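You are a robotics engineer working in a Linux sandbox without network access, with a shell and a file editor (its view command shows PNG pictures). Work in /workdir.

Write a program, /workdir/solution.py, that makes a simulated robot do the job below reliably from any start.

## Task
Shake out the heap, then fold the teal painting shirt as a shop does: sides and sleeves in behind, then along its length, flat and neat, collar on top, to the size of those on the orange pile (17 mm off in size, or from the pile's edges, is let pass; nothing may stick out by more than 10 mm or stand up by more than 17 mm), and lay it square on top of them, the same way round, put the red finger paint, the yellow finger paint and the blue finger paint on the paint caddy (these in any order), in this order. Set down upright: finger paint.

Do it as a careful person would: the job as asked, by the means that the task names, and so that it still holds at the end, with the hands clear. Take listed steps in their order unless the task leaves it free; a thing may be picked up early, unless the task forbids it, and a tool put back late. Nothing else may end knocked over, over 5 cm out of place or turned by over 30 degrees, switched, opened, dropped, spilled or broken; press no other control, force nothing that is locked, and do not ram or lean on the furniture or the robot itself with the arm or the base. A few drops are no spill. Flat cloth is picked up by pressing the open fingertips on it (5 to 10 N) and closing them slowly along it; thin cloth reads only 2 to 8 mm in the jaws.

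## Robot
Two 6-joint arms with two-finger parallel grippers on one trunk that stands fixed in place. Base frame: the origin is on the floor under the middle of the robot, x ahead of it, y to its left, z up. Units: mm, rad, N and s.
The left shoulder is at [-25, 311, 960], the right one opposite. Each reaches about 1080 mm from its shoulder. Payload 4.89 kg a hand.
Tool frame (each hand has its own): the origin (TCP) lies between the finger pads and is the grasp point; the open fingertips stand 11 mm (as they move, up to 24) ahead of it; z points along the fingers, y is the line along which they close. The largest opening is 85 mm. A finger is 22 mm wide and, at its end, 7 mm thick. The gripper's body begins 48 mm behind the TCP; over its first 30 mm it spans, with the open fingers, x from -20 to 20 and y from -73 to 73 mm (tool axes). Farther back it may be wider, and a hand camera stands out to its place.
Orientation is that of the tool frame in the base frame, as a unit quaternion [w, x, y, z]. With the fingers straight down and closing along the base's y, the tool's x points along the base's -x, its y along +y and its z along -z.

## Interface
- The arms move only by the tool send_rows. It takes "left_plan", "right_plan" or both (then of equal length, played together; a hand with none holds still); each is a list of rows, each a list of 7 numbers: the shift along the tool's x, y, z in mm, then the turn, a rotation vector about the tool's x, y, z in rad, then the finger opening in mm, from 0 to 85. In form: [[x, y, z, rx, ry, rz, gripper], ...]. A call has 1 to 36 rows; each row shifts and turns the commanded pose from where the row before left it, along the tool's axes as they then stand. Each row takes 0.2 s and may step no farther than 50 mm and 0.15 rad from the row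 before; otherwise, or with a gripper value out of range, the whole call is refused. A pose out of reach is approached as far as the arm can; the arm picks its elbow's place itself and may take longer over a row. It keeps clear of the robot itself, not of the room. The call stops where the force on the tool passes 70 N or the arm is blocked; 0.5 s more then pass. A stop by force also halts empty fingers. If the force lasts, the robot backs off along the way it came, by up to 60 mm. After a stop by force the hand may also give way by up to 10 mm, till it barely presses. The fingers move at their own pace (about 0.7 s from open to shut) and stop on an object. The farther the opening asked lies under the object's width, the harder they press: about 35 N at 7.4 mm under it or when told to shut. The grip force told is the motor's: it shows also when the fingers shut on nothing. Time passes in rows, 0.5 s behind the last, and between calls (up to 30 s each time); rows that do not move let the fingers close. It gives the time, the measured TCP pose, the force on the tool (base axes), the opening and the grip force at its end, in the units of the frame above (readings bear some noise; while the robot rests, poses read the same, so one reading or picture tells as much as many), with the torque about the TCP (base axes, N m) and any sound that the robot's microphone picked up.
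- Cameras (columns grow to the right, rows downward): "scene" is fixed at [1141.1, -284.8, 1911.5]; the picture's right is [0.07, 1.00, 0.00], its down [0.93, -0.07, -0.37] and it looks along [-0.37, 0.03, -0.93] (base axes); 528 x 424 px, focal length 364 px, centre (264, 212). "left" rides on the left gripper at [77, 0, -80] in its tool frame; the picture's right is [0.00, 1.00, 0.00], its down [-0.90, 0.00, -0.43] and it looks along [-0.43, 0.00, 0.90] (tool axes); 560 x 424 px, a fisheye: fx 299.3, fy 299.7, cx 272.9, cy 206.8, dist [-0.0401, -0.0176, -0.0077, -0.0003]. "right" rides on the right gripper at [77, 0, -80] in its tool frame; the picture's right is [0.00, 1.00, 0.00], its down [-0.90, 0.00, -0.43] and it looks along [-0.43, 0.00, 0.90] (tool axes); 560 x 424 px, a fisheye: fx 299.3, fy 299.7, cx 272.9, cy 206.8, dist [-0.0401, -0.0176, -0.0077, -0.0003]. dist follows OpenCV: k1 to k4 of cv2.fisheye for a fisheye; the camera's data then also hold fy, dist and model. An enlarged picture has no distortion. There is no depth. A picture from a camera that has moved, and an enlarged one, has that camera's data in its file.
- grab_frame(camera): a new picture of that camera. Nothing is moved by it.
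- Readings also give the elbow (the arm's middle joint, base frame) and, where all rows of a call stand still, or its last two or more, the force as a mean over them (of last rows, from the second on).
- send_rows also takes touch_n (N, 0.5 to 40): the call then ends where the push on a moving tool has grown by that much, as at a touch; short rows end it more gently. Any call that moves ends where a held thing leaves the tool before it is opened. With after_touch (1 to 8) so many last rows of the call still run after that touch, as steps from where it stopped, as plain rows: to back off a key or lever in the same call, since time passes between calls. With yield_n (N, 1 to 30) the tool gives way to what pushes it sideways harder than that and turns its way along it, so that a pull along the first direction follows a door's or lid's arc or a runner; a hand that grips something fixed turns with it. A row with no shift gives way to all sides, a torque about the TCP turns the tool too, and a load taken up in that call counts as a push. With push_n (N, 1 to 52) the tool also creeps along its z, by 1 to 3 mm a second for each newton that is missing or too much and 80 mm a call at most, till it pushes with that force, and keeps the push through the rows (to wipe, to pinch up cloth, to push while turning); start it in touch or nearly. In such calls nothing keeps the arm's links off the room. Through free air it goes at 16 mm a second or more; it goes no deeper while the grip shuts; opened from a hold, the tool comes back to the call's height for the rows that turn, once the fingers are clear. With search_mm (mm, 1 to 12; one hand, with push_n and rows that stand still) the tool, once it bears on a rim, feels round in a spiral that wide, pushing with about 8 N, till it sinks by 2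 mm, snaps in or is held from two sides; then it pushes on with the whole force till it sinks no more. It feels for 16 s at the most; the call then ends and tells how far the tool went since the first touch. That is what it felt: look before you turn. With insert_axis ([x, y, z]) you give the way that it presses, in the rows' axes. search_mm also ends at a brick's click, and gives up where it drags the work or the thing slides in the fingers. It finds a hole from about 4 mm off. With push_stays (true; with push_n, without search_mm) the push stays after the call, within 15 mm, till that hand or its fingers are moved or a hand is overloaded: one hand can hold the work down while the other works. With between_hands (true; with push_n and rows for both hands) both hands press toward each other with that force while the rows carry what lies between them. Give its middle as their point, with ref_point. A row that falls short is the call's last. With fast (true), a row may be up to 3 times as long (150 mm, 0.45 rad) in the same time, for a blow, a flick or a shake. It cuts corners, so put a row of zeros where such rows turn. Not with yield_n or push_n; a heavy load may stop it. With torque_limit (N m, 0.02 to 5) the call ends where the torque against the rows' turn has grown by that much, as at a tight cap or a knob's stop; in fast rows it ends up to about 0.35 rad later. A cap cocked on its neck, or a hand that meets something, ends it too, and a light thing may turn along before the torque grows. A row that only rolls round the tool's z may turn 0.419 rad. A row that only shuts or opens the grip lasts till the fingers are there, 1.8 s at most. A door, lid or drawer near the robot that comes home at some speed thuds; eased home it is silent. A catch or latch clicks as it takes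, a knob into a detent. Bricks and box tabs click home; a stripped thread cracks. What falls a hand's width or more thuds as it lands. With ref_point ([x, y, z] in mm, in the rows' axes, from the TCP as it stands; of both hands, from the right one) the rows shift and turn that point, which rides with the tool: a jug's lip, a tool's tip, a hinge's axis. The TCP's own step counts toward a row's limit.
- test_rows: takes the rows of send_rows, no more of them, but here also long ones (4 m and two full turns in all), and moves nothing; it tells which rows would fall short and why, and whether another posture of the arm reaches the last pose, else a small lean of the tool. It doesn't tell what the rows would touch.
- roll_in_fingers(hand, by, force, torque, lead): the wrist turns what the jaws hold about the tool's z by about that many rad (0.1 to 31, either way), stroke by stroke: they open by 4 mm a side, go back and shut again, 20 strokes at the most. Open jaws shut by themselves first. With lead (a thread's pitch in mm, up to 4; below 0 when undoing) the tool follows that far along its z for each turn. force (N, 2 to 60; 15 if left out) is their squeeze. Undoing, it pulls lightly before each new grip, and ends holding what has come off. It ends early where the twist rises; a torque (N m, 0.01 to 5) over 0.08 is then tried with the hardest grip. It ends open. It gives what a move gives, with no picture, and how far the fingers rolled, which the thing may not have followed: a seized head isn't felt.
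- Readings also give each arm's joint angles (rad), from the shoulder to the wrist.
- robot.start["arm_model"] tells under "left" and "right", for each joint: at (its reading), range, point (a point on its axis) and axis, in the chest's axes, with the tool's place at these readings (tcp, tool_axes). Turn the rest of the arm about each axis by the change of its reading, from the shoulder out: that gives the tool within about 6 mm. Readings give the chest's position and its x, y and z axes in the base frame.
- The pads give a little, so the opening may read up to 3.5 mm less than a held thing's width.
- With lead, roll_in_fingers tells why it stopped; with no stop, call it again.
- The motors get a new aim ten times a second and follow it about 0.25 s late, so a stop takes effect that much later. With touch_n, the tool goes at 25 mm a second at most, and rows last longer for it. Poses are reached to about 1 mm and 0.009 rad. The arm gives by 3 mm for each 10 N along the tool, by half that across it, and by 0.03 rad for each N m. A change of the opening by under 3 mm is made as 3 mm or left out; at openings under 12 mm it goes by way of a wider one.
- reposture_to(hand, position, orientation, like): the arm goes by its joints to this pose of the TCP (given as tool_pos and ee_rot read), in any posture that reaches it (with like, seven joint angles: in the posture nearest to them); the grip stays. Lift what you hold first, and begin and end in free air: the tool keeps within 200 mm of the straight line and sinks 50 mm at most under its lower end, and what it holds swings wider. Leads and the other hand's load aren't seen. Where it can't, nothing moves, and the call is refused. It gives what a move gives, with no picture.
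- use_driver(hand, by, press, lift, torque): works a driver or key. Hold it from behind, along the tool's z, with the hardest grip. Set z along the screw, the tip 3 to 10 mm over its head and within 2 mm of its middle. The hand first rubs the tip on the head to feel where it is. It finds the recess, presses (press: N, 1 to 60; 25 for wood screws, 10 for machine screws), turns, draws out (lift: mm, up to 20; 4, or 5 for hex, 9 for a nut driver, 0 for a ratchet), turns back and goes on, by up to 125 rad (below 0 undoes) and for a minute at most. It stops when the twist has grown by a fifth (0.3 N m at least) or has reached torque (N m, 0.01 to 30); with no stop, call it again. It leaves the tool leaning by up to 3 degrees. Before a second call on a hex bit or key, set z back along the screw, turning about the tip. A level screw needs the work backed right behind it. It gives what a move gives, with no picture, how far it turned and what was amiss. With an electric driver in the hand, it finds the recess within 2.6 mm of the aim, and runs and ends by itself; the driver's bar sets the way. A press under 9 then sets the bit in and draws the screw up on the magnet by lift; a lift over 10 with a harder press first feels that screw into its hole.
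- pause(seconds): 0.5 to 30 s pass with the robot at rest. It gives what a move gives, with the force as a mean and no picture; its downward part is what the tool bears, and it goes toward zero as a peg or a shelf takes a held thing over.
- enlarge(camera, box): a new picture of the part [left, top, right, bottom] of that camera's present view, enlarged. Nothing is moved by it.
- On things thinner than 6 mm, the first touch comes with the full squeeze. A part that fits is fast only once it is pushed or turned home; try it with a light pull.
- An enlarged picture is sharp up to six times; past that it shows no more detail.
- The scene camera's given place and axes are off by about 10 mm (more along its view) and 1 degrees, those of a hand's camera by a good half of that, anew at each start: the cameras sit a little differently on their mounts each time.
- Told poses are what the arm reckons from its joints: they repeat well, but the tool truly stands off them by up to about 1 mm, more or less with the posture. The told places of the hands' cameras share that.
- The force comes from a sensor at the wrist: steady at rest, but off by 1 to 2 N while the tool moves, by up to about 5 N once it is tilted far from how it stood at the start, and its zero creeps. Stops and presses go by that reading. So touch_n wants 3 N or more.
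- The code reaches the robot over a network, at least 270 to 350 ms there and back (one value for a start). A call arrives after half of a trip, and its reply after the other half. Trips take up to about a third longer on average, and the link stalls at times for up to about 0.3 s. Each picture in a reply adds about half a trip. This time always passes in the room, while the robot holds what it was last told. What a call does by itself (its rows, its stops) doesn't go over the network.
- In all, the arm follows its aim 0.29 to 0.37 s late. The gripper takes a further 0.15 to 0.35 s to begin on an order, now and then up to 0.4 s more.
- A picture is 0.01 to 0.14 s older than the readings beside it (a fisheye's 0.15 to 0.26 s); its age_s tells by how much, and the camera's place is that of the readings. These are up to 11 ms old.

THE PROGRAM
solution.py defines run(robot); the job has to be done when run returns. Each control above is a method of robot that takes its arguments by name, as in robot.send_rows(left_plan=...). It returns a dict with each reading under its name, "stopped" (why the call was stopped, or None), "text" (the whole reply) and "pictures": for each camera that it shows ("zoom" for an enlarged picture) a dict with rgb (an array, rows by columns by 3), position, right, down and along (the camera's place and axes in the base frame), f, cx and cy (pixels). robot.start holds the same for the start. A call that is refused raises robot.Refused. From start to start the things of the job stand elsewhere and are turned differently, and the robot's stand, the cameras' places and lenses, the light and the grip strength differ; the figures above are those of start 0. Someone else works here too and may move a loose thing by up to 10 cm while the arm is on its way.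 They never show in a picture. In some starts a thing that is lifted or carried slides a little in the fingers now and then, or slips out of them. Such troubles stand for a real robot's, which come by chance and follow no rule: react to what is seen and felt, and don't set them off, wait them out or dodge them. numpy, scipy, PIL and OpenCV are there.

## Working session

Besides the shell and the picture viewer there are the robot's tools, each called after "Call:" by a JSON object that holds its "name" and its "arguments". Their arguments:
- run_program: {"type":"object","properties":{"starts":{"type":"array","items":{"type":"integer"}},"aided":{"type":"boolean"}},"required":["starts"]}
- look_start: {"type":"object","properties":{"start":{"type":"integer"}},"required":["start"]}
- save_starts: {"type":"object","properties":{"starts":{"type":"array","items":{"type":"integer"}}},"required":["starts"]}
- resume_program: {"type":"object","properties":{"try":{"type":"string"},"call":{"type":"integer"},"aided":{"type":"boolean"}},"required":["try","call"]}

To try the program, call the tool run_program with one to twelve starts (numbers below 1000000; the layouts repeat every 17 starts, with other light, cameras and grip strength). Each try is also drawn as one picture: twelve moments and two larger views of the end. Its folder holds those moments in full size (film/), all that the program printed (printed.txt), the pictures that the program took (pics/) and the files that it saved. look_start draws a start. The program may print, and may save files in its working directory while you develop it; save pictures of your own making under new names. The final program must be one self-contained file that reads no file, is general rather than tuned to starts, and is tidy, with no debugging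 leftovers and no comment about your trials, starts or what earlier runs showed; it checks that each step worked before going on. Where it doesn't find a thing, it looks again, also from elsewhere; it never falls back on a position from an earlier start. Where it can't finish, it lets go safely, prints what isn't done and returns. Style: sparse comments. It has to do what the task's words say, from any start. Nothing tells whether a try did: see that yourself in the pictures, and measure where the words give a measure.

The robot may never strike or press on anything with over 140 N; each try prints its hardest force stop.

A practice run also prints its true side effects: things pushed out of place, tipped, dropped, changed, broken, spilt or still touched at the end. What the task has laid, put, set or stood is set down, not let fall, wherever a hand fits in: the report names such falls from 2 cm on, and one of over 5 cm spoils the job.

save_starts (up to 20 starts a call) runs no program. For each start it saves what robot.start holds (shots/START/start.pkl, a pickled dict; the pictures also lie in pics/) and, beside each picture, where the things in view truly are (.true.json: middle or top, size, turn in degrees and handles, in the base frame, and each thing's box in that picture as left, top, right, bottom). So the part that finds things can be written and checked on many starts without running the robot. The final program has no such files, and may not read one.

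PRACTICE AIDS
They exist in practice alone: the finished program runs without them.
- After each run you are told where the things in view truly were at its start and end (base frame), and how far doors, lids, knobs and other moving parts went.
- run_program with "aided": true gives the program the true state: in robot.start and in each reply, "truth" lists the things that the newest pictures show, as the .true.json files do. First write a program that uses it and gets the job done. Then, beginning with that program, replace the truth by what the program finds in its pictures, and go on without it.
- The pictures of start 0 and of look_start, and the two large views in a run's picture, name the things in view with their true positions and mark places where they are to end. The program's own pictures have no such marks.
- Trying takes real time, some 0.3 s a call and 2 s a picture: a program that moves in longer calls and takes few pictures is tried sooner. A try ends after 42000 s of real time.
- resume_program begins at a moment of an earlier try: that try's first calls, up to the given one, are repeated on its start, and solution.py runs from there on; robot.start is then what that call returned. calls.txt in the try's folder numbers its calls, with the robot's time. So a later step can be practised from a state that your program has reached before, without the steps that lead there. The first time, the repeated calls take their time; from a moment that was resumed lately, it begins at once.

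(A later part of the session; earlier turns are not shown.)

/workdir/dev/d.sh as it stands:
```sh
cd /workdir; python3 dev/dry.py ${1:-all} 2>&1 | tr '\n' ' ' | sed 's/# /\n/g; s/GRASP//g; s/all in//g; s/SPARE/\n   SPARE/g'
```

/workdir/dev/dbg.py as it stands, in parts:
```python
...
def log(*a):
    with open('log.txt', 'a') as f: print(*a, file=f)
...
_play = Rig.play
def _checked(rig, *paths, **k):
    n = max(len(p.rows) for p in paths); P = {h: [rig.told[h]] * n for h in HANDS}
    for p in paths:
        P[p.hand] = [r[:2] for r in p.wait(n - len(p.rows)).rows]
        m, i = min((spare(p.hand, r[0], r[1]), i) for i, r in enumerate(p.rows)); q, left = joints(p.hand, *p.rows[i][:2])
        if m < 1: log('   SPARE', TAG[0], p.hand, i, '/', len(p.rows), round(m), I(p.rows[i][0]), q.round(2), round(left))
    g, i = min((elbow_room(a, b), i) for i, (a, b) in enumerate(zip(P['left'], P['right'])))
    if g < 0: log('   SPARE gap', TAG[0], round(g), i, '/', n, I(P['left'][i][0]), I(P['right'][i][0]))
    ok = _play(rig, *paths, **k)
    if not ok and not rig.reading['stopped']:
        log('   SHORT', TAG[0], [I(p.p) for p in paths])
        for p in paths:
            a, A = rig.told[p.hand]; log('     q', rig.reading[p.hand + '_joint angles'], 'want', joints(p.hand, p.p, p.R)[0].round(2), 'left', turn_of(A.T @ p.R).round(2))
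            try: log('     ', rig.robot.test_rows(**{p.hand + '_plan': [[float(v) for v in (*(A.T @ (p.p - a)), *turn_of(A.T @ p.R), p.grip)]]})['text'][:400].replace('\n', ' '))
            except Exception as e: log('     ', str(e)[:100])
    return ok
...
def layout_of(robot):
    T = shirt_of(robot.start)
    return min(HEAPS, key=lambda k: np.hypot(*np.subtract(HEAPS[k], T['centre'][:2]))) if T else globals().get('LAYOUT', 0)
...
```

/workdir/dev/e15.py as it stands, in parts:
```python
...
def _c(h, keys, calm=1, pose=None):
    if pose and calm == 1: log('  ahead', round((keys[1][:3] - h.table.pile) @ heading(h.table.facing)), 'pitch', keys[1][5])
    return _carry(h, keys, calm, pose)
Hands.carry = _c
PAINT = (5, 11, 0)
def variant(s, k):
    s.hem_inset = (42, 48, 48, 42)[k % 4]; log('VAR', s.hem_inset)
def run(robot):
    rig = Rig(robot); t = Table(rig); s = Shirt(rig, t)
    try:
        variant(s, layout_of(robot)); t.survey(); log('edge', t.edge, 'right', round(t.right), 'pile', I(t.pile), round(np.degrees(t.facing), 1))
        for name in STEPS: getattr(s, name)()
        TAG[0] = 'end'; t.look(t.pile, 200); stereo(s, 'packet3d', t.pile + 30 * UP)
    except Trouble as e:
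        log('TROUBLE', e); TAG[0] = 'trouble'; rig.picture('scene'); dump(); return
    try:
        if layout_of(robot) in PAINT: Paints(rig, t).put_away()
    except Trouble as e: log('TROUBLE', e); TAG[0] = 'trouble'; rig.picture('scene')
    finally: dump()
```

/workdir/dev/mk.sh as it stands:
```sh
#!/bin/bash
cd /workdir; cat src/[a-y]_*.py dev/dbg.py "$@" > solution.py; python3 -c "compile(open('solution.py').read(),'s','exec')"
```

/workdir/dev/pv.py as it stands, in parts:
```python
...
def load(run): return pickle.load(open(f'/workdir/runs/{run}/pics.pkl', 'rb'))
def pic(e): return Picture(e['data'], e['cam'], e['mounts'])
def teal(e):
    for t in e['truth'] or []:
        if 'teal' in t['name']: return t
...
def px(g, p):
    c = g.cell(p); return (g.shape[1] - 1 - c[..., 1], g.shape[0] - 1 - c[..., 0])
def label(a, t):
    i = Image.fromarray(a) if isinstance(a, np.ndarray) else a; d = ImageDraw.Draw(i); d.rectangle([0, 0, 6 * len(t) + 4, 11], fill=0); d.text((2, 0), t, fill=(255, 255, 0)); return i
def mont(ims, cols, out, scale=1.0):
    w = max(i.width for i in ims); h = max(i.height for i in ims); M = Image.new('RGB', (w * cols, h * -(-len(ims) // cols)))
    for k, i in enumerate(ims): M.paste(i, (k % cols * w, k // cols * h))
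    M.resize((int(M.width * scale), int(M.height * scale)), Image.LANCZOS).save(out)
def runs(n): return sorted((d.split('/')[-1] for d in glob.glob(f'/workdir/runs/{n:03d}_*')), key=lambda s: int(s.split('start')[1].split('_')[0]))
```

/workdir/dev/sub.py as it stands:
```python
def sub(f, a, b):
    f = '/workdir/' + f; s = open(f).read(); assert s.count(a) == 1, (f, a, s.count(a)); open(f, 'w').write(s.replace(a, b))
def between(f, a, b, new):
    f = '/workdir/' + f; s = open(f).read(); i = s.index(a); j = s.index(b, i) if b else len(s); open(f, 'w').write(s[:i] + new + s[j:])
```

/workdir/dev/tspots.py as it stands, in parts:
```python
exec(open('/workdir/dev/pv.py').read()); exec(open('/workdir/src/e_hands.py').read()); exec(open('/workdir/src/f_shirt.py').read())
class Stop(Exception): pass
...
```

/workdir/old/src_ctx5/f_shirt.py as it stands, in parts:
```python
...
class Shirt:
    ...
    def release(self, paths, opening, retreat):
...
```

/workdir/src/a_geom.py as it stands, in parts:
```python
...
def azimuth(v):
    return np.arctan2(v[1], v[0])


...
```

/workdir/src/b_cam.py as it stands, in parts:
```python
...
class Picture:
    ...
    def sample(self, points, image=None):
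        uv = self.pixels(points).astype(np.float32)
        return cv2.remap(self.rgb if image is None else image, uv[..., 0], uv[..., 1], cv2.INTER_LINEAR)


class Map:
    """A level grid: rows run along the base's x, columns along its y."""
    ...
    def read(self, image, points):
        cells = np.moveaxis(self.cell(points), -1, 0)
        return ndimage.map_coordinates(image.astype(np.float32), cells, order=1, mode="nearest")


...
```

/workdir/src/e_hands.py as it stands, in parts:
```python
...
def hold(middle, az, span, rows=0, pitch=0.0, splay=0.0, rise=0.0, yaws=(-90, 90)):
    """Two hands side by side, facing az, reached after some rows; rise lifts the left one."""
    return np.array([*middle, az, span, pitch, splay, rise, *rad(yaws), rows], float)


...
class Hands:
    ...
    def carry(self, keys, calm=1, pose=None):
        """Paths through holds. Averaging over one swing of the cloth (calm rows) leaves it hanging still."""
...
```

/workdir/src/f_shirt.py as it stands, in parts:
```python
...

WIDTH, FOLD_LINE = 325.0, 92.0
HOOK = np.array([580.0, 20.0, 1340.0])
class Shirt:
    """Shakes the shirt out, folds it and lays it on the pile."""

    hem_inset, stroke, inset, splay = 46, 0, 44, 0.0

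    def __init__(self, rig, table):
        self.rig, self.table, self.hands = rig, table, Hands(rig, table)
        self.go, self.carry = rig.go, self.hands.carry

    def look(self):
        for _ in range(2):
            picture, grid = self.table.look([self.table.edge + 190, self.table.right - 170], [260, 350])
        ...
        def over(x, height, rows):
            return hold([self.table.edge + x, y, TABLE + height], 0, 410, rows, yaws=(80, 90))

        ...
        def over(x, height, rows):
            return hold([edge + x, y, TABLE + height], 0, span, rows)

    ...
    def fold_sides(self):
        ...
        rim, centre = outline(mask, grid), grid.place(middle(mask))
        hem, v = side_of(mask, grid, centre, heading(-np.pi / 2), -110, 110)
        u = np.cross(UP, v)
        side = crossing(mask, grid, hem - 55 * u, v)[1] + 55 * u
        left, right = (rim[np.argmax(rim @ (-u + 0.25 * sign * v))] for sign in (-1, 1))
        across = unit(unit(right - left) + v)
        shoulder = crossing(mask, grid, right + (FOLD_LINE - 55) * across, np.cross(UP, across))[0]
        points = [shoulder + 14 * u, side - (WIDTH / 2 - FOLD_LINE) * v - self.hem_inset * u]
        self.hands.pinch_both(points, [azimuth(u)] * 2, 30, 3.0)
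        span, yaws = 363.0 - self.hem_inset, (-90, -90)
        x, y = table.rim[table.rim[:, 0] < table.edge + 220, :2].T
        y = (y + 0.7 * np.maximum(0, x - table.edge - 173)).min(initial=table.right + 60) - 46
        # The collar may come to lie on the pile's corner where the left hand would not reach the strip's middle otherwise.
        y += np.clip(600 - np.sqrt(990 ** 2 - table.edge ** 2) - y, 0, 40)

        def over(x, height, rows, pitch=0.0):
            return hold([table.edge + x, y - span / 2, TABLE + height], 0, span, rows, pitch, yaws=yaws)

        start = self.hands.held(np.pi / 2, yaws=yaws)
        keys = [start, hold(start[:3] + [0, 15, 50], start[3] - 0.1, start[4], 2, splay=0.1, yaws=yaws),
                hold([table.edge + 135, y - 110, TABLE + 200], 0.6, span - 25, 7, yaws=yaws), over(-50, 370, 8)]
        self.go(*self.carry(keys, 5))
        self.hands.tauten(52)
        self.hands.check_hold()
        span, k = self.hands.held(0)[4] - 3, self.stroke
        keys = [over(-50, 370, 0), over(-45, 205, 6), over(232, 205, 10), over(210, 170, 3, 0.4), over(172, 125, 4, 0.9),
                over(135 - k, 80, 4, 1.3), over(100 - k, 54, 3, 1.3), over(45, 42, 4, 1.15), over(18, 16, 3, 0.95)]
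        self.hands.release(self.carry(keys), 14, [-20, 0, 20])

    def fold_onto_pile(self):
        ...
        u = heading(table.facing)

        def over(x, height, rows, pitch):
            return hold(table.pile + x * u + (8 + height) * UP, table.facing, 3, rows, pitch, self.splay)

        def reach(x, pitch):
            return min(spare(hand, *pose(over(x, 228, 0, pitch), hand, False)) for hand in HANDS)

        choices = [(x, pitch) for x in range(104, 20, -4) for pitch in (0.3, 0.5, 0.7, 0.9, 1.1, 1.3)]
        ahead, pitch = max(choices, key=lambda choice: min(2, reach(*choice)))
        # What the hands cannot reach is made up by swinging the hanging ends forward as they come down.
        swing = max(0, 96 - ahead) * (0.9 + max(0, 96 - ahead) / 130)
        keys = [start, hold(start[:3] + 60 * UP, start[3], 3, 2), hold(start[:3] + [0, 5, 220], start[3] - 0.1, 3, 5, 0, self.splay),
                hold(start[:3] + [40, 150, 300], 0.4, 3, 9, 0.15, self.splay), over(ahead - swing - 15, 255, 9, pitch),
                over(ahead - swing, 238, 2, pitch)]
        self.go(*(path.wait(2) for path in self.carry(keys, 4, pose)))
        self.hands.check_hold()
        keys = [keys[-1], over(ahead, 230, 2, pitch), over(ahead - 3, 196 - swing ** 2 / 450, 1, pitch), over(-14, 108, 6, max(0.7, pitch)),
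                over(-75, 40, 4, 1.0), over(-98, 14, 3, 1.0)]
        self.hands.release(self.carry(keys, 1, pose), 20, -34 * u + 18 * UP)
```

```bash
cd /workdir; cat dev/pv.py; python3 - <<'EOF'
import sys; sys.argv=['x']
exec(open('/workdir/dev/pv.py').read())
import re
ims=[]
for r in runs(29):
    E=load(r); e=[e for e in E if e['tag']=='fold_sides' and e['zoom']][0]; T=teal(e); C=np.array(T['own_corners']+[T['neck']])
    g=Map([C[4][0]+140,C[4][1]],[185,250],748,1.25); im=Image.fromarray(pic(e).sample(g.points)[::-1,::-1].copy()); d=ImageDraw.Draw(im)
    L=open(f'/workdir/runs/{r}/log.txt').read().split('== fold_sides')[1]
    for p in re.findall(r"'(?:left|right)', (\[.*?\])",L)[:2]:
        x,y=px(g,np.array(eval(p),float)); d.rectangle([x-12,y-9,x+12,y+9],outline='red')
    for c in C: x,y=px(g,c); d.ellipse([x-2,y-2,x+2,y+2],fill='yellow')
    ims.append(label(np.array(im),r[-3:]))
mont(ims,4,'/workdir/pics/st.png',1.0)
EOF
```

```text
"""Helpers to look at the pictures of dev runs."""
import pickle, sys, numpy as np, glob
from PIL import Image, ImageDraw
exec(''.join(open(f).read() for f in sorted(glob.glob('/workdir/src/[a-d]_*.py'))))
def load(run): return pickle.load(open(f'/workdir/runs/{run}/pics.pkl', 'rb'))
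def pic(e): return Picture(e['data'], e['cam'], e['mounts'])
def teal(e):
    for t in e['truth'] or []:
        if 'teal' in t['name']: return t
def top(e, centre, half, z=744, step=1.0):
    g = Map(centre, half, z, step); return pic(e).sample(g.points)[::-1, ::-1].copy(), g
def px(g, p):
    c = g.cell(p); return (g.shape[1] - 1 - c[..., 1], g.shape[0] - 1 - c[..., 0])
def label(a, t):
    i = Image.fromarray(a) if isinstance(a, np.ndarray) else a; d = ImageDraw.Draw(i); d.rectangle([0, 0, 6 * len(t) + 4, 11], fill=0); d.text((2, 0), t, fill=(255, 255, 0)); return i
def mont(ims, cols, out, scale=1.0):
    w = max(i.width for i in ims); h = max(i.height for i in ims); M = Image.new('RGB', (w * cols, h * -(-len(ims) // cols)))
    for k, i in enumerate(ims): M.paste(i, (k % cols * w, k // cols * h))
    M.resize((int(M.width * scale), int(M.height * scale)), Image.LANCZOS).save(out)
def runs(n): return sorted((d.split('/')[-1] for d in glob.glob(f'/workdir/runs/{n:03d}_*')), key=lambda s: int(s.split('start')[1].split('_')[0]))
```

View /workdir/pics/st.png

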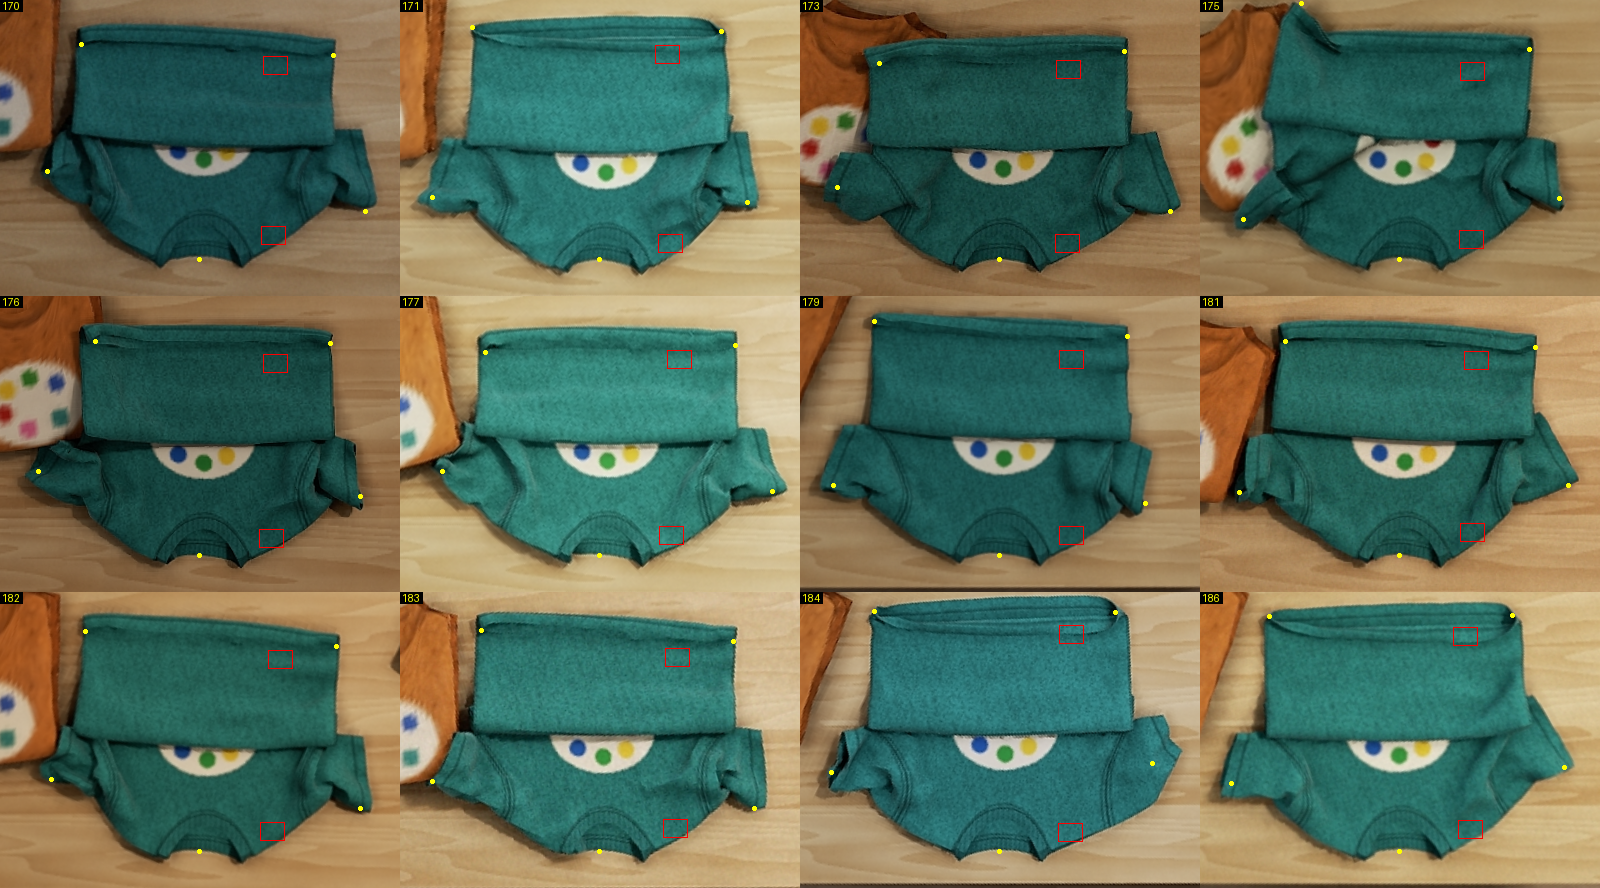

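```bash
cd /workdir; for s in 173 184 183 186; do echo "--- $s"; sed -n '/== fold_onto/,$p' runs/029_start$s/log.txt | grep -v SPARE | cut -c1-190 | sed 's/ send r[0-9]* / /' | grep -A4 -m1 "l\[[0-9]*,[-0-9]*,10[0-9][0-9]\]" | head -5; done; grep -n "fold_onto\|^6[0-9] " runs/029_start186/log.txt | cut -c1-110 | head -14; cat dev/rs.py dev/r166.py dev/x6.py
```

```text
--- 173
66 t=182.2 |l[998,-59,1028]F[1,2,1]o5.3|r[983,-148,1026]F[-3,2,-2]o5.9 T[1029,-81,876][1019,-149,843][1034,-69,881][1033,-155,901][1048,-105,832] 0.12 1032
67 grab r8 t=None  T[1029,-81,876][1019,-150,843][1034,-69,881][1033,-155,901][1049,-105,833] 0.12 1032
  ahead 104 pitch 1.1
68 t=191.5 |l[540,-82,960]F[0,0,1]o20.4|r[660,-404,921]F[-2,1,-1]o19.9 T[948,-76,803][973,-147,795][953,-66,812][931,-146,811][987,-107,783] 0.26 822
69 t=195.9 |l[540,-82,959]F[1,0,1]o20.4|r[571,-692,960]F[0,0,0]o19.9
--- 184
66 t=180.1 |l[989,85,1036]F[0,1,1]o4.9|r[965,7,1035]F[0,4,0]o5.2 T[1012,90,831][989,11,824][988,60,888][993,-16,898][1022,37,827] 0.11 1033
67 grab r6 t=None  T[1013,90,831][989,11,824][988,60,888][994,-16,898][1023,37,827] 0.11 1033
  ahead 104 pitch 0.5
68 t=189.4 |l[492,77,960]F[1,0,0]o19.6|r[627,-232,922]F[0,2,0]o19.9 T[960,100,811][959,12,792][923,76,795][898,9,811][972,49,786] 0.25 824
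69 t=193.8 |l[492,76,959]F[0,0,0]o19.6|r[522,-534,960]F[0,0,0]o19.9
--- 183
70 t=193.1 |l[930,279,1025]F[-1,-1,0]o4.8|r[936,193,1025]F[1,2,0]o4.5 T[971,337,852][993,191,845][950,276,875][987,232,873][994,229,826] 0.13 1028
71 grab r8 t=None  T[970,337,852][993,191,845][949,276,875][986,232,873][994,229,826] 0.13 1028
  ahead 80 pitch 1.1
72 t=202.5 |l[542,266,959]F[0,0,0]o19.5|r[650,-107,923]F[0,2,-1]o19.5 T[939,342,800][966,186,795][920,276,804][942,228,807][981,226,783] 0.28 821
73 t=205.6 |l[542,266,959]F[0,1,0]o19.5|r[571,-345,959]F[0,1,1]o19.5
--- 186
66 t=178.6 |l[866,286,1028]F[2,-1,1]o5.1|r[841,206,1028]F[0,1,3]o6.1 T[908,291,838][882,232,834][881,266,886][901,208,889][909,222,839] 0.11 1031
67 grab r9 t=None  T[907,291,838][881,232,834][880,266,886][901,208,889][908,222,839] 0.11 1031
  ahead 24 pitch 1.1
68 t=188.6 |l[565,235,954]F[0,0,0]o20.1|r[707,-10,912]F[0,1,2]o20.1 T[1008,263,783][987,203,787][965,237,799][988,187,806][1015,188,783] 0.24 831
69 t=192.8 |l[540,229,961]F[0,0,0]o20.1|r[570,-379,959]F[0,0,0]o20.1
57:== fold_onto_pile
59:   SPARE fold_onto_pile right 12 / 15 1 [787, -64, 851] [0.26 1.34 0.   0.09 1.01 1.47 0.22] 1
60:61 send r4 t=159.0 |l[703,-66,807]F[1,1,0]o54.1|r[787,-64,806]F[0,-1,0]o54.1
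61:   SPARE gap fold_onto_pile 0 4 / 7 [706, -65, 763] [786, -64, 763]
62:62 send r33 t=161.4 |l[705,-66,767]F[1,1,6]o54.4|r[786,-64,766]F[0,0,7]o54.4
63:   SPARE gap fold_onto_pile 0 0 / 2 [706, -65, 761] [786, -64, 762]
64:63 send r34 t=162.8 |l[705,-66,766]F[0,1,9]o54.4|r[786,-64,766]F[-2,-1,10]o54.4
65:   SPARE gap fold_onto_pile 0 0 / 8 [706, -65, 761] [786, -64, 762]
66:64 send r128 t=167.9 |l[705,-66,770]F[3,1,9]o29.6|r[787,-64,769]F[-2,-1,10]o28.9 T[696,-247,742][759,-254,7
67:65 send r102 t=171.0 |l[704,-66,770]F[1,0,10]o5.1|r[787,-64,770]F[0,0,10]o6.8 T[695,-235,742][759,-243,742]
68:   SPARE gap fold_onto_pile -4 9 / 32 [711, -25, 997] [791, -48, 999]
69:66 send r232 t=178.6 |l[866,286,1028]F[2,-1,1]o5.1|r[841,206,1028]F[0,1,3]o6.1 T[908,291,838][882,232,834][
70:67 grab r9 t=None  T[907,291,838][881,232,834][880,266,886][901,208,889][908,222,839] 0.11 1031
72:68 send r182 t=188.6 |l[565,235,954]F[0,0,0]o20.1|r[707,-10,912]F[0,1,2]o20.1 T[1008,263,783][987,203,787][
"""rs.py run: prints a restore() for resuming that run."""
exec(open('/workdir/dev/pv.py').read()); import re
r = sys.argv[1]; E = load(r); m = re.search(r'edge ([\d.]+) right \S+ pile (\[.*?\])', open(f'/workdir/runs/{r}/log.txt').read())
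print(f'''def restore(robot):
    rig = Rig(robot); rig.mounts.update({{k: np.array(v) for k, v in { {k: v.round(5).tolist() for k, v in E[-1]["mounts"].items()} }.items()}})
    t = Table(rig); t.edge = {m[1]}; t.pile = np.array({m[2]}, float); t.find_pile(); return Shirt(rig, t)
''')
def restore(robot):
    log("edge 643")
    rig = Rig(robot); rig.mounts.update({k: np.array(v) for k, v in {'scene': [11.56718, -11.1919, -14.99643, -0.01778, 0.00166, 2e-05], 'left': [-1.13287, -1.49182, -3.13656, -0.00132, 0.00198, 0.00604], 'right': [0.96859, 2.75204, 6.11657, -0.00669, 0.00026, -0.00184]}.items()})
    t = Table(rig); t.edge = 643.0; t.pile = np.array([885, 235, 774], float); t.find_pile(); return Shirt(rig, t)

traced(Shirt, 'fold_sides', 'fold_onto_pile')
def run(robot):
    s = restore(robot); t = s.table; rig = s.rig
    try:
        s.fold_sides(); s.fold_onto_pile()
        TAG[0] = 'end'; t.look(t.pile, 200); stereo(s, 'packet3d', t.pile + 30 * UP)
    except Trouble as e: log('TROUBLE', e); TAG[0] = 'trouble'; rig.picture('scene')
    finally: dump()
```

```bash
cd /workdir; python3 - <<'EOF'
exec(open('/workdir/dev/sub.py').read())
f='src/f_shirt.py'
sub(f,"hem_inset, stroke, inset, splay = 46, 0, 44, 0.0","hem_inset, stroke, inset, splay, gap = 50, 0, 44, 0.0, 42")
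sub(f,"WIDTH, FOLD_LINE = 325.0, 92.0","WIDTH, FOLD_LINE = 325.0, 90.0")
sub(f,"[azimuth(u)] * 2, 30, 3.0)","[azimuth(u)] * 2, self.gap, 3.0)")
between(f,"        keys = [over(-50, 370, 0), over(-45, 205, 6)","        self.hands.release(self.carry(keys), 14","""        keys = [over(-50, 370, 0), over(-45, 200, 6), over(218, 200, 10), over(198, 165, 3, 0.4), over(163 + k / 2, 119, 4, 0.9),
                over(129 + k, 75, 4, 1.3), over(96 + k, 52, 3, 1.3), over(45, 42, 4, 1.15), over(18, 16, 3, 0.95)]
""")
between(f,"        swing = max(0, 96 - ahead)","        keys = [start, hold(start[:3] + 60","""        short = max(0, 96 - ahead)
        toss = 0.8 * short + short ** 2 / 60
        swing, back = min(toss, 88), np.clip((toss - 88) / 0.7, 0, 88)
""")
sub(f,"over(ahead - swing - 15, 255, 9, pitch),\n                over(ahead - swing, 238, 2, pitch)]","over(ahead - swing + back - 15, 255, 9, pitch),\n                over(ahead - swing + back, 236, 2, pitch)]")
sub(f,"keys = [keys[-1], over(ahead, 230, 2, pitch), over(ahead - 3, 196 - swing ** 2 / 450, 1, pitch), over(-14","keys = [keys[-1], over(ahead - swing, 234, 2, pitch), over(ahead, 228, 2, pitch),\n                over(ahead - 3, 196 - swing / 7, 1, pitch), over(-14")
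sub(f,"range(104, 20, -4)","range(104, 8, -4)")
sub('dev/e15.py',"s.hem_inset = (42, 48, 48, 42)[k % 4]; log('VAR', s.hem_inset)","s.stroke = (0, 10)[k % 2]; log('VAR', s.stroke)")
sub('dev/e15.py',"variant(s, layout_of(robot))","variant(s, int(robot.start['pictures']['scene']['rgb'].sum()))")
sub('dev/dbg.py',"    ok = _play(rig, *paths, **k)\n","""    if TAG[0] in ('fold_onto_pile', 'fold_sides') and n > 20:
        for p in paths:
            steps = np.linalg.norm(np.diff([p.start] + [r[0] for r in p.rows], axis=0), axis=1)
            if rig.grip[p.hand] == 0 and p.grip > 0 and steps[:14].max() > 49: log('   SPARE split', TAG[0], p.hand, steps[:14].round())
    ok = _play(rig, *paths, **k)
""")
EOF
dev/mk.sh dev/e15.py; dev/d.sh | grep -B1 SPARE; grep -n "spots" runs/029_start186/log.txt | tail -1;  python3 dev/dry.py 16 v | grep "spots\|^edge" | sed -n '1p;5p'; grep ^edge runs/029_start186/log.txt
```

```text
3 t 168     
   SPARE gap fold_sides -4 4 / 21 [697, -318, 831] [928, -373, 832]  tilts [35, 20]   ahead 104 pitch 1.1 
--
16 t 169   tilts [25, 25]    
   SPARE gap fold_onto_pile -1 9 / 32 [705, -23, 999] [786, -48, 1000]   ahead -48 pitch 1.1 
58:  spots ('left', [705, -65, 744], 'az', 1, 'tilt', 25) ('right', [787, -64, 744], 'az', 1, 'tilt', 25)
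edge 641 right 102 pile [939, 213, 774] -15.9
  spots ('left', [698, -64, 744], 'az', 0, 'tilt', 25) ('right', [782, -64, 744], 'az', 0, 'tilt', 25)
edge 641.0 right 99 pile [947, 219, 774] -16.2
```

```bash
cd /workdir; python3 - <<'EOF'
exec(open('/workdir/dev/sub.py').read())
sub('src/f_shirt.py',"y += np.clip(600 - np.sqrt(990 ** 2 - table.edge ** 2) - y, 0, 40)","y = min(-20, y + np.clip(600 - np.sqrt(990 ** 2 - table.edge ** 2) - y, 0, 40))")
sub('dev/e15.py',"round((keys[1][:3] - h.table.pile)","round((keys[2][:3] - h.table.pile)")
EOF
dev/mk.sh dev/e15.py; dev/d.sh 1,2,4,7,10,13,15,16; echo; for y in -60 -100; do sed "s/y = min(-20, /y = min($y, /" -i solution.py; dev/d.sh 1,7,13,16; echo; dev/mk.sh dev/e15.py; done
```

```text
1 t 170   tilts [25, 25]   ahead 60 pitch 1.1 
2 t 169   tilts [25, 25]   ahead 100 pitch 1.1 
4 t 170   tilts [25, 25]   ahead 92 pitch 1.1 
7 t 169   tilts [25, 25]   ahead 60 pitch 1.1 
10 t 166   tilts [25, 25]   ahead 104 pitch 0.7 
13 t 170   tilts [25, 25]   ahead 64 pitch 1.1 
15 t 166   tilts [25, 25]   ahead 104 pitch 1.1 
16 t 169   tilts [25, 25]   ahead 40 pitch 1.1 

1 t 170   tilts [25, 25]    
   SPARE gap fold_onto_pile -2 7 / 32 [698, -226, 964] [784, -236, 964]   ahead 60 pitch 1.1 
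7 t 169   tilts [25, 25]    
   SPARE gap fold_onto_pile -2 7 / 32 [698, -226, 964] [784, -236, 964]   ahead 60 pitch 1.1 
13 t 170   tilts [25, 25]    
   SPARE gap fold_onto_pile -2 7 / 32 [698, -226, 964] [784, -236, 964]   ahead 64 pitch 1.1 
16 t 169   tilts [25, 25]    
   SPARE gap fold_onto_pile -2 7 / 32 [698, -226, 964] [784, -236, 964]   ahead 40 pitch 1.1 

1 t 170   tilts [25, 25]    
   SPARE gap fold_onto_pile -9 7 / 32 [698, -266, 964] [784, -276, 964]   ahead 60 pitch 1.1 
7 t 169   tilts [25, 25]    
   SPARE gap fold_onto_pile -9 7 / 32 [698, -266, 964] [784, -276, 964]   ahead 60 pitch 1.1 
13 t 170   tilts [25, 25]    
   SPARE gap fold_onto_pile -9 7 / 32 [698, -266, 964] [784, -276, 964]   ahead 64 pitch 1.1 
16 t 169   tilts [25, 25]    
   SPARE gap fold_onto_pile -9 7 / 32 [698, -266, 964] [784, -276, 964]   ahead 40 pitch 1.1 
```

```bash
cd /workdir; sed -i 's/^PAINT = (5, 11, 0)/PAINT = (0,)/' dev/e15.py; dev/mk.sh dev/e15.py; dev/d.sh | grep -B1 SPARE
```

```text
3 t 168     
   SPARE gap fold_sides -4 4 / 21 [697, -318, 831] [928, -373, 832]  tilts [35, 20]   ahead 104 pitch 1.1 
```

Call:
{"name": "run_program", "arguments": {"starts": [187,188,189,190,191,192,193,194,196,198,203,220], "aided": true}}

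```text
start 187: the program ran to its end; ended at 308 s after 124 calls; force stops 0; side effects: none; picture: runs/030_start187/film.png
truly, at the start (base frame, mm): teal painting shirt middle [737.0, 237.0, 772.0], its own corners (two of the hem, then the upper outer ends) [[652.0, 223.0, 742.0], [729.0, 241.0, 741.0], [783.0, 137.0, 741.0], [681.0, 311.0, 741.0]], the middle of its top edge [826.0, 207.0, 742.0], 21% lying open; finger paint middle [767.0, -667.0, 772.0], turned -73.0 degrees; paint caddy middle [957.0, -681.0, 761.0], turned 20.0 degrees; finger paint middle [787.0, -749.0, 772.0], turned -73.0 degrees; finger paint middle [666.0, -760.0, 769.0], turned -111.0 degrees; folded painting shirt middle [891.0, -37.0, 771.0], turned -90.0 degrees
truly, at the end (base frame, mm): teal painting shirt middle [886.0, -34.0, 796.0], its own corners (two of the hem, then the upper outer ends) [[979.0, 44.0, 811.0], [959.0, -78.0, 804.0], [933.0, -30.0, 798.0], [929.0, -82.0, 806.0]], the middle of its top edge [989.0, -10.0, 790.0], 27% lying open; finger paint middle [943.0, -715.0, 777.0], turned -69.0 degrees; paint caddy middle [957.0, -681.0, 761.0], turned 20.0 degrees; finger paint middle [977.0, -646.0, 777.0], turned -49.0 degrees; finger paint middle [999.0, -691.0, 777.0], turned -94.0 degrees; paint board middle [817.0, -695.0, 743.0], turned -73.0 degrees; folded painting shirt middle [888.0, -36.0, 771.0], turned -90.0 degrees

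start 188: the program ran to its end; ended at 205 s after 79 calls; force stops 0; side effects: none; picture: runs/030_start188/film.png
truly, at the start (base frame, mm): teal painting shirt middle [866.0, 495.0, 772.0], its own corners (two of the hem, then the upper outer ends) [[781.0, 479.0, 742.0], [858.0, 499.0, 741.0], [914.0, 396.0, 741.0], [809.0, 568.0, 741.0]], the middle of its top edge [956.0, 467.0, 742.0], 20% lying open; finger paint middle [833.0, -443.0, 772.0], turned -97.0 degrees; paint caddy middle [1002.0, -512.0, 761.0], turned -17.0 degrees; finger paint middle [825.0, -535.0, 772.0], turned -80.0 degrees; finger paint middle [757.0, -474.0, 772.0], turned -97.0 degrees
truly, at the end (base frame, mm): teal painting shirt middle [921.0, 198.0, 796.0], its own corners (two of the hem, then the upper outer ends) [[1006.0, 249.0, 793.0], [999.0, 161.0, 802.0], [955.0, 206.0, 803.0], [980.0, 173.0, 804.0]], the middle of its top edge [1022.0, 198.0, 784.0], 29% lying open; finger paint middle [833.0, -443.0, 772.0], turned -97.0 degrees; paint caddy middle [1002.0, -512.0, 761.0], turned -17.0 degrees; finger paint middle [825.0, -535.0, 772.0], turned -80.0 degrees; finger paint middle [757.0, -474.0, 772.0], turned -97.0 degrees; folded painting shirt middle [926.0, 199.0, 771.0], turned -89.0 degrees; folded painting shirt middle [937.0, 191.0, 750.0], turned -92.0 degrees; paint board middle [868.0, -489.0, 743.0], turned -97.0 degrees

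start 189: the program ran to its end; ended at 243 s after 86 calls; force stops 0; side effects: none; picture: runs/030_start189/film.png
truly, at the start (base frame, mm): teal painting shirt middle [747.0, 443.0, 772.0], its own corners (two of the hem, then the upper outer ends) [[660.0, 436.0, 742.0], [739.0, 448.0, 741.0], [785.0, 340.0, 741.0], [697.0, 522.0, 741.0]], the middle of its top edge [833.0, 407.0, 742.0], 21% lying open; finger paint middle [770.0, -502.0, 772.0], turned -99.0 degrees; paint caddy middle [947.0, -587.0, 761.0], turned -26.0 degrees; finger paint middle [768.0, -584.0, 772.0], turned 72.0 degrees; finger paint middle [692.0, -531.0, 772.0], turned -99.0 degrees
truly, at the end (base frame, mm): teal painting shirt middle [904.0, 173.0, 794.0], its own corners (two of the hem, then the upper outer ends) [[983.0, 241.0, 800.0], [995.0, 128.0, 799.0], [964.0, 141.0, 803.0], [967.0, 169.0, 796.0]], the middle of its top edge [1006.0, 198.0, 785.0], 30% lying open; finger paint middle [770.0, -502.0, 772.0], turned -99.0 degrees; paint caddy middle [947.0, -587.0, 761.0], turned -26.0 degrees; finger paint middle [768.0, -584.0, 772.0], turned 72.0 degrees; finger paint middle [692.0, -531.0, 772.0], turned -99.0 degrees; folded painting shirt middle [908.0, 172.0, 771.0], turned -85.0 degrees; folded painting shirt middle [922.0, 168.0, 750.0], turned -88.0 degrees; paint board middle [803.0, -550.0, 743.0], turned -99.0 degrees

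start 190: the program ran to its end; ended at 207 s after 77 calls; force stops 0; side effects: none; picture: runs/030_start190/film.png
truly, at the start (base frame, mm): teal painting shirt middle [861.0, 192.0, 772.0], its own corners (two of the hem, then the upper outer ends) [[777.0, 173.0, 742.0], [853.0, 195.0, 741.0], [914.0, 95.0, 741.0], [801.0, 263.0, 741.0]], the middle of its top edge [952.0, 168.0, 742.0], 20% lying open; finger paint middle [779.0, -731.0, 772.0], turned -67.0 degrees; paint caddy middle [933.0, -715.0, 761.0], turned 94.0 degrees; finger paint middle [807.0, -811.0, 772.0], turned -67.0 degrees; finger paint middle [726.0, -816.0, 772.0], turned 31.0 degrees
truly, at the end (base frame, mm): teal painting shirt middle [897.0, -94.0, 796.0], its own corners (two of the hem, then the upper outer ends) [[1007.0, -31.0, 792.0], [980.0, -146.0, 791.0], [969.0, -108.0, 798.0], [940.0, -134.0, 799.0]], the middle of its top edge [1002.0, -105.0, 783.0], 29% lying open; finger paint middle [779.0, -731.0, 772.0], turned -67.0 degrees; paint caddy middle [933.0, -715.0, 761.0], turned 94.0 degrees; finger paint middle [807.0, -811.0, 772.0], turned -67.0 degrees; finger paint middle [726.0, -816.0, 772.0], turned 31.0 degrees; folded painting shirt middle [897.0, -96.0, 771.0], turned -101.0 degrees; folded painting shirt middle [906.0, -109.0, 750.0], turned -103.0 degrees; paint board middle [833.0, -754.0, 743.0], turned -67.0 degrees

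start 191: the program ran to its end; ended at 207 s after 77 calls; force stops 0; side effects: none; picture: runs/030_start191/film.png
truly, at the start (base frame, mm): teal painting shirt middle [735.0, 435.0, 772.0], its own corners (two of the hem, then the upper outer ends) [[650.0, 420.0, 742.0], [727.0, 438.0, 741.0], [783.0, 335.0, 741.0], [678.0, 509.0, 741.0]], the middle of its top edge [824.0, 406.0, 742.0], 21% lying open; finger paint middle [741.0, -501.0, 772.0], turned -84.0 degrees; paint caddy middle [944.0, -533.0, 760.0], turned 70.0 degrees; finger paint middle [744.0, -585.0, 772.0], turned -84.0 degrees; finger paint middle [673.0, -548.0, 772.0], turned -84.0 degrees; paint board middle [785.0, -539.0, 743.0], turned -84.0 degrees
truly, at the end (base frame, mm): teal painting shirt middle [920.0, 184.0, 797.0], its own corners (two of the hem, then the upper outer ends) [[983.0, 246.0, 794.0], [1011.0, 159.0, 790.0], [957.0, 181.0, 786.0], [993.0, 164.0, 804.0]], the middle of its top edge [1028.0, 190.0, 783.0], 28% lying open; finger paint middle [741.0, -501.0, 772.0], turned -84.0 degrees; paint caddy middle [944.0, -533.0, 760.0], turned 70.0 degrees; finger paint middle [744.0, -585.0, 772.0], turned -84.0 degrees; finger paint middle [673.0, -548.0, 772.0], turned -84.0 degrees; folded painting shirt middle [924.0, 180.0, 771.0], turned -82.0 degrees; folded painting shirt middle [937.0, 178.0, 750.0], turned -85.0 degrees; paint board middle [785.0, -539.0, 743.0], turned -84.0 degrees

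start 192: the program ran to its end; ended at 209 s after 77 calls; force stops 0; side effects: none; picture: runs/030_start192/film.png
truly, at the start (base frame, mm): teal painting shirt middle [789.0, 138.0, 772.0], its own corners (two of the hem, then the upper outer ends) [[702.0, 131.0, 742.0], [781.0, 143.0, 741.0], [828.0, 35.0, 741.0], [738.0, 217.0, 741.0]], the middle of its top edge [876.0, 103.0, 742.0], 21% lying open; finger paint middle [776.0, -796.0, 772.0], turned -80.0 degrees; paint caddy middle [929.0, -868.0, 761.0], turned -69.0 degrees; finger paint middle [773.0, -866.0, 772.0], turned -163.0 degrees; finger paint middle [595.0, -793.0, 759.0], turned 88.0 degrees
truly, at the end (base frame, mm): teal painting shirt middle [833.0, -129.0, 796.0], its own corners (two of the hem, then the upper outer ends) [[886.0, -62.0, 810.0], [937.0, -138.0, 803.0], [880.0, -112.0, 801.0], [893.0, -101.0, 809.0]], the middle of its top edge [913.0, -69.0, 794.0], 28% lying open; finger paint middle [776.0, -796.0, 772.0], turned -80.0 degrees; paint caddy middle [929.0, -868.0, 761.0], turned -69.0 degrees; finger paint middle [773.0, -866.0, 772.0], turned -163.0 degrees; finger paint middle [595.0, -793.0, 759.0], turned 88.0 degrees; folded painting shirt middle [837.0, -130.0, 771.0], turned -62.0 degrees; folded painting shirt middle [850.0, -136.0, 750.0], turned -64.0 degrees; paint board middle [796.0, -838.0, 743.0], turned -97.0 degrees

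start 193: the program ran to its end; ended at 201 s after 76 calls; force stops 0; side effects: none; picture: runs/030_start193/film.png
truly, at the start (base frame, mm): teal painting shirt middle [748.0, 143.0, 772.0], its own corners (two of the hem, then the upper outer ends) [[663.0, 130.0, 742.0], [740.0, 147.0, 741.0], [793.0, 42.0, 741.0], [694.0, 218.0, 741.0]], the middle of its top edge [837.0, 112.0, 742.0], 20% lying open; finger paint middle [736.0, -816.0, 772.0], turned -80.0 degrees; paint caddy middle [917.0, -851.0, 761.0], turned 50.0 degrees; finger paint middle [746.0, -899.0, 772.0], turned -80.0 degrees; finger paint middle [643.0, -857.0, 772.0], turned -31.0 degrees
truly, at the end (base frame, mm): teal painting shirt middle [896.0, -108.0, 795.0], its own corners (two of the hem, then the upper outer ends) [[954.0, -2.0, 810.0], [988.0, -175.0, 793.0], [956.0, -93.0, 788.0], [950.0, -134.0, 800.0]], the middle of its top edge [1000.0, -73.0, 785.0], 29% lying open; finger paint middle [736.0, -816.0, 772.0], turned -80.0 degrees; paint caddy middle [917.0, -851.0, 761.0], turned 50.0 degrees; finger paint middle [746.0, -899.0, 772.0], turned -80.0 degrees; finger paint middle [643.0, -857.0, 772.0], turned -31.0 degrees; folded painting shirt middle [896.0, -112.0, 771.0], turned -79.0 degrees; folded painting shirt middle [910.0, -111.0, 750.0], turned -82.0 degrees; paint board middle [783.0, -850.0, 743.0], turned -80.0 degrees

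start 194: the program ran to its end; ended at 212 s after 78 calls; force stops 0; side effects: none; picture: runs/030_start194/film.png
truly, at the start (base frame, mm): teal painting shirt middle [791.0, 491.0, 772.0], its own corners (two of the hem, then the upper outer ends) [[707.0, 469.0, 742.0], [783.0, 494.0, 741.0], [847.0, 396.0, 741.0], [728.0, 560.0, 741.0]], the middle of its top edge [883.0, 470.0, 742.0], 20% lying open; finger paint middle [820.0, -420.0, 772.0], turned 118.0 degrees; paint caddy middle [992.0, -460.0, 761.0], turned -66.0 degrees; finger paint middle [828.0, -525.0, 772.0], turned 102.0 degrees; finger paint middle [718.0, -490.0, 772.0], turned 100.0 degrees; paint board middle [861.0, -464.0, 743.0], turned -75.0 degrees; folded painting shirt middle [901.0, 204.0, 771.0], turned -76.0 degrees
truly, at the end (base frame, mm): teal painting shirt middle [891.0, 202.0, 798.0], its own corners (two of the hem, then the upper outer ends) [[944.0, 268.0, 792.0], [989.0, 194.0, 797.0], [920.0, 251.0, 793.0], [952.0, 182.0, 800.0]], the middle of its top edge [992.0, 232.0, 784.0], 26% lying open; finger paint middle [820.0, -420.0, 772.0], turned 118.0 degrees; paint caddy middle [992.0, -460.0, 761.0], turned -66.0 degrees; finger paint middle [828.0, -525.0, 772.0], turned 102.0 degrees; finger paint middle [718.0, -490.0, 772.0], turned 100.0 degrees; folded painting shirt middle [901.0, 204.0, 771.0], turned -76.0 degrees; folded painting shirt middle [915.0, 205.0, 750.0], turned -79.0 degrees; paint board middle [861.0, -464.0, 743.0], turned -75.0 degrees

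start 196: the program ran to its end; ended at 231 s after 85 calls; force stops 0; side effects: none; picture: runs/030_start196/film.png
truly, at the start (base frame, mm): teal painting shirt middle [815.0, 247.0, 772.0], its own corners (two of the hem, then the upper outer ends) [[731.0, 228.0, 742.0], [807.0, 250.0, 741.0], [868.0, 149.0, 741.0], [755.0, 318.0, 741.0]], the middle of its top edge [906.0, 222.0, 742.0], 20% lying open; finger paint middle [768.0, -658.0, 772.0], turned -9.0 degrees; paint caddy middle [871.0, -707.0, 761.0], turned -87.0 degrees; finger paint middle [748.0, -755.0, 772.0], turned -87.0 degrees; finger paint middle [679.0, -714.0, 772.0], turned -87.0 degrees
truly, at the end (base frame, mm): teal painting shirt middle [911.0, -25.0, 795.0], its own corners (two of the hem, then the upper outer ends) [[1019.0, 0.0, 801.0], [977.0, -110.0, 798.0], [970.0, -58.0, 789.0], [940.0, -77.0, 798.0]], the middle of its top edge [1011.0, -55.0, 787.0], 28% lying open; finger paint middle [768.0, -658.0, 772.0], turned -9.0 degrees; paint caddy middle [871.0, -707.0, 761.0], turned -87.0 degrees; finger paint middle [748.0, -755.0, 772.0], turned -87.0 degrees; finger paint middle [679.0, -714.0, 772.0], turned -87.0 degrees; folded painting shirt middle [915.0, -22.0, 771.0], turned -111.0 degrees; folded painting shirt middle [921.0, -30.0, 750.0], turned -113.0 degrees; paint board middle [791.0, -711.0, 743.0], turned -87.0 degrees

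start 198: the program ran to its end; ended at 201 s after 76 calls; force stops 0; side effects: none; picture: runs/030_start198/film.png
truly, at the start (base frame, mm): teal painting shirt middle [817.0, 239.0, 772.0], its own corners (two of the hem, then the upper outer ends) [[734.0, 215.0, 742.0], [808.0, 242.0, 741.0], [875.0, 145.0, 741.0], [752.0, 306.0, 741.0]], the middle of its top edge [909.0, 220.0, 742.0], 20% lying open; finger paint middle [752.0, -688.0, 772.0], turned -82.0 degrees; paint caddy middle [954.0, -719.0, 761.0], turned -12.0 degrees; finger paint middle [780.0, -766.0, 772.0], turned 47.0 degrees; finger paint middle [606.0, -757.0, 760.0], turned -91.0 degrees; folded painting shirt middle [837.0, -50.0, 771.0], turned -105.0 degrees; folded painting shirt middle [844.0, -62.0, 750.0], turned -107.0 degrees
truly, at the end (base frame, mm): teal painting shirt middle [825.0, -45.0, 798.0], its own corners (two of the hem, then the upper outer ends) [[910.0, 31.0, 797.0], [860.0, -155.0, 803.0], [872.0, -55.0, 804.0], [866.0, -94.0, 806.0]], the middle of its top edge [926.0, -50.0, 786.0], 28% lying open; finger paint middle [752.0, -688.0, 772.0], turned -82.0 degrees; paint caddy middle [954.0, -719.0, 761.0], turned -12.0 degrees; finger paint middle [780.0, -766.0, 772.0], turned 47.0 degrees; finger paint middle [606.0, -757.0, 760.0], turned -91.0 degrees; folded painting shirt middle [831.0, -50.0, 771.0], turned -106.0 degrees; folded painting shirt middle [840.0, -60.0, 750.0], turned -108.0 degrees; paint board middle [798.0, -724.0, 743.0], turned -82.0 degrees

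start 203: the program ran to its end; ended at 204 s after 76 calls; force stops 0; side effects: none; picture: runs/030_start203/film.png
truly, at the start (base frame, mm): teal painting shirt middle [788.0, 496.0, 772.0], its own corners (two of the hem, then the upper outer ends) [[703.0, 483.0, 742.0], [780.0, 500.0, 741.0], [833.0, 395.0, 741.0], [733.0, 571.0, 741.0]], the middle of its top edge [877.0, 465.0, 742.0], 20% lying open; finger paint middle [869.0, -434.0, 772.0], turned -81.0 degrees; paint caddy middle [958.0, -512.0, 761.0], turned -107.0 degrees; finger paint middle [826.0, -516.0, 772.0], turned -107.0 degrees; finger paint middle [751.0, -435.0, 772.0], turned -127.0 degrees
truly, at the end (base frame, mm): teal painting shirt middle [933.0, 217.0, 802.0], its own corners (two of the hem, then the upper outer ends) [[1021.0, 248.0, 783.0], [992.0, 175.0, 797.0], [967.0, 224.0, 798.0], [961.0, 149.0, 813.0]], the middle of its top edge [1020.0, 172.0, 783.0], 25% lying open; finger paint middle [869.0, -434.0, 772.0], turned -81.0 degrees; paint caddy middle [958.0, -512.0, 761.0], turned -107.0 degrees; finger paint middle [826.0, -516.0, 772.0], turned -107.0 degrees; finger paint middle [751.0, -435.0, 772.0], turned -127.0 degrees; folded painting shirt middle [946.0, 218.0, 771.0], turned -106.0 degrees; folded painting shirt middle [953.0, 207.0, 750.0], turned -109.0 degrees; paint board middle [881.0, -489.0, 743.0], turned -107.0 degrees

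start 220: the program ran to its end; ended at 205 s after 75 calls; force stops 0; side effects: none; picture: runs/030_start220/film.png
truly, at the start (base frame, mm): teal painting shirt middle [788.0, 496.0, 772.0], its own corners (two of the hem, then the upper outer ends) [[703.0, 483.0, 742.0], [780.0, 500.0, 741.0], [833.0, 395.0, 741.0], [733.0, 571.0, 741.0]], the middle of its top edge [877.0, 465.0, 742.0], 20% lying open; finger paint middle [869.0, -434.0, 772.0], turned -81.0 degrees; paint caddy middle [958.0, -512.0, 761.0], turned -107.0 degrees; finger paint middle [826.0, -516.0, 772.0], turned -107.0 degrees; finger paint middle [751.0, -435.0, 772.0], turned -127.0 degrees; paint board middle [881.0, -489.0, 743.0], turned -107.0 degrees; folded painting shirt middle [945.0, 218.0, 771.0], turned -106.0 degrees
truly, at the end (base frame, mm): teal painting shirt middle [936.0, 222.0, 798.0], its own corners (two of the hem, then the upper outer ends) [[1029.0, 266.0, 792.0], [1005.0, 186.0, 794.0], [976.0, 216.0, 798.0], [973.0, 161.0, 803.0]], the middle of its top edge [1037.0, 186.0, 783.0], 29% lying open; finger paint middle [869.0, -434.0, 772.0], turned -81.0 degrees; paint caddy middle [958.0, -512.0, 761.0], turned -107.0 degrees; finger paint middle [826.0, -516.0, 772.0], turned -107.0 degrees; finger paint middle [751.0, -435.0, 772.0], turned -127.0 degrees; folded painting shirt middle [946.0, 217.0, 771.0], turned -106.0 degrees; folded painting shirt middle [953.0, 207.0, 750.0], turned -109.0 degrees; paint board middle [881.0, -489.0, 743.0], turned -107.0 degrees
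```

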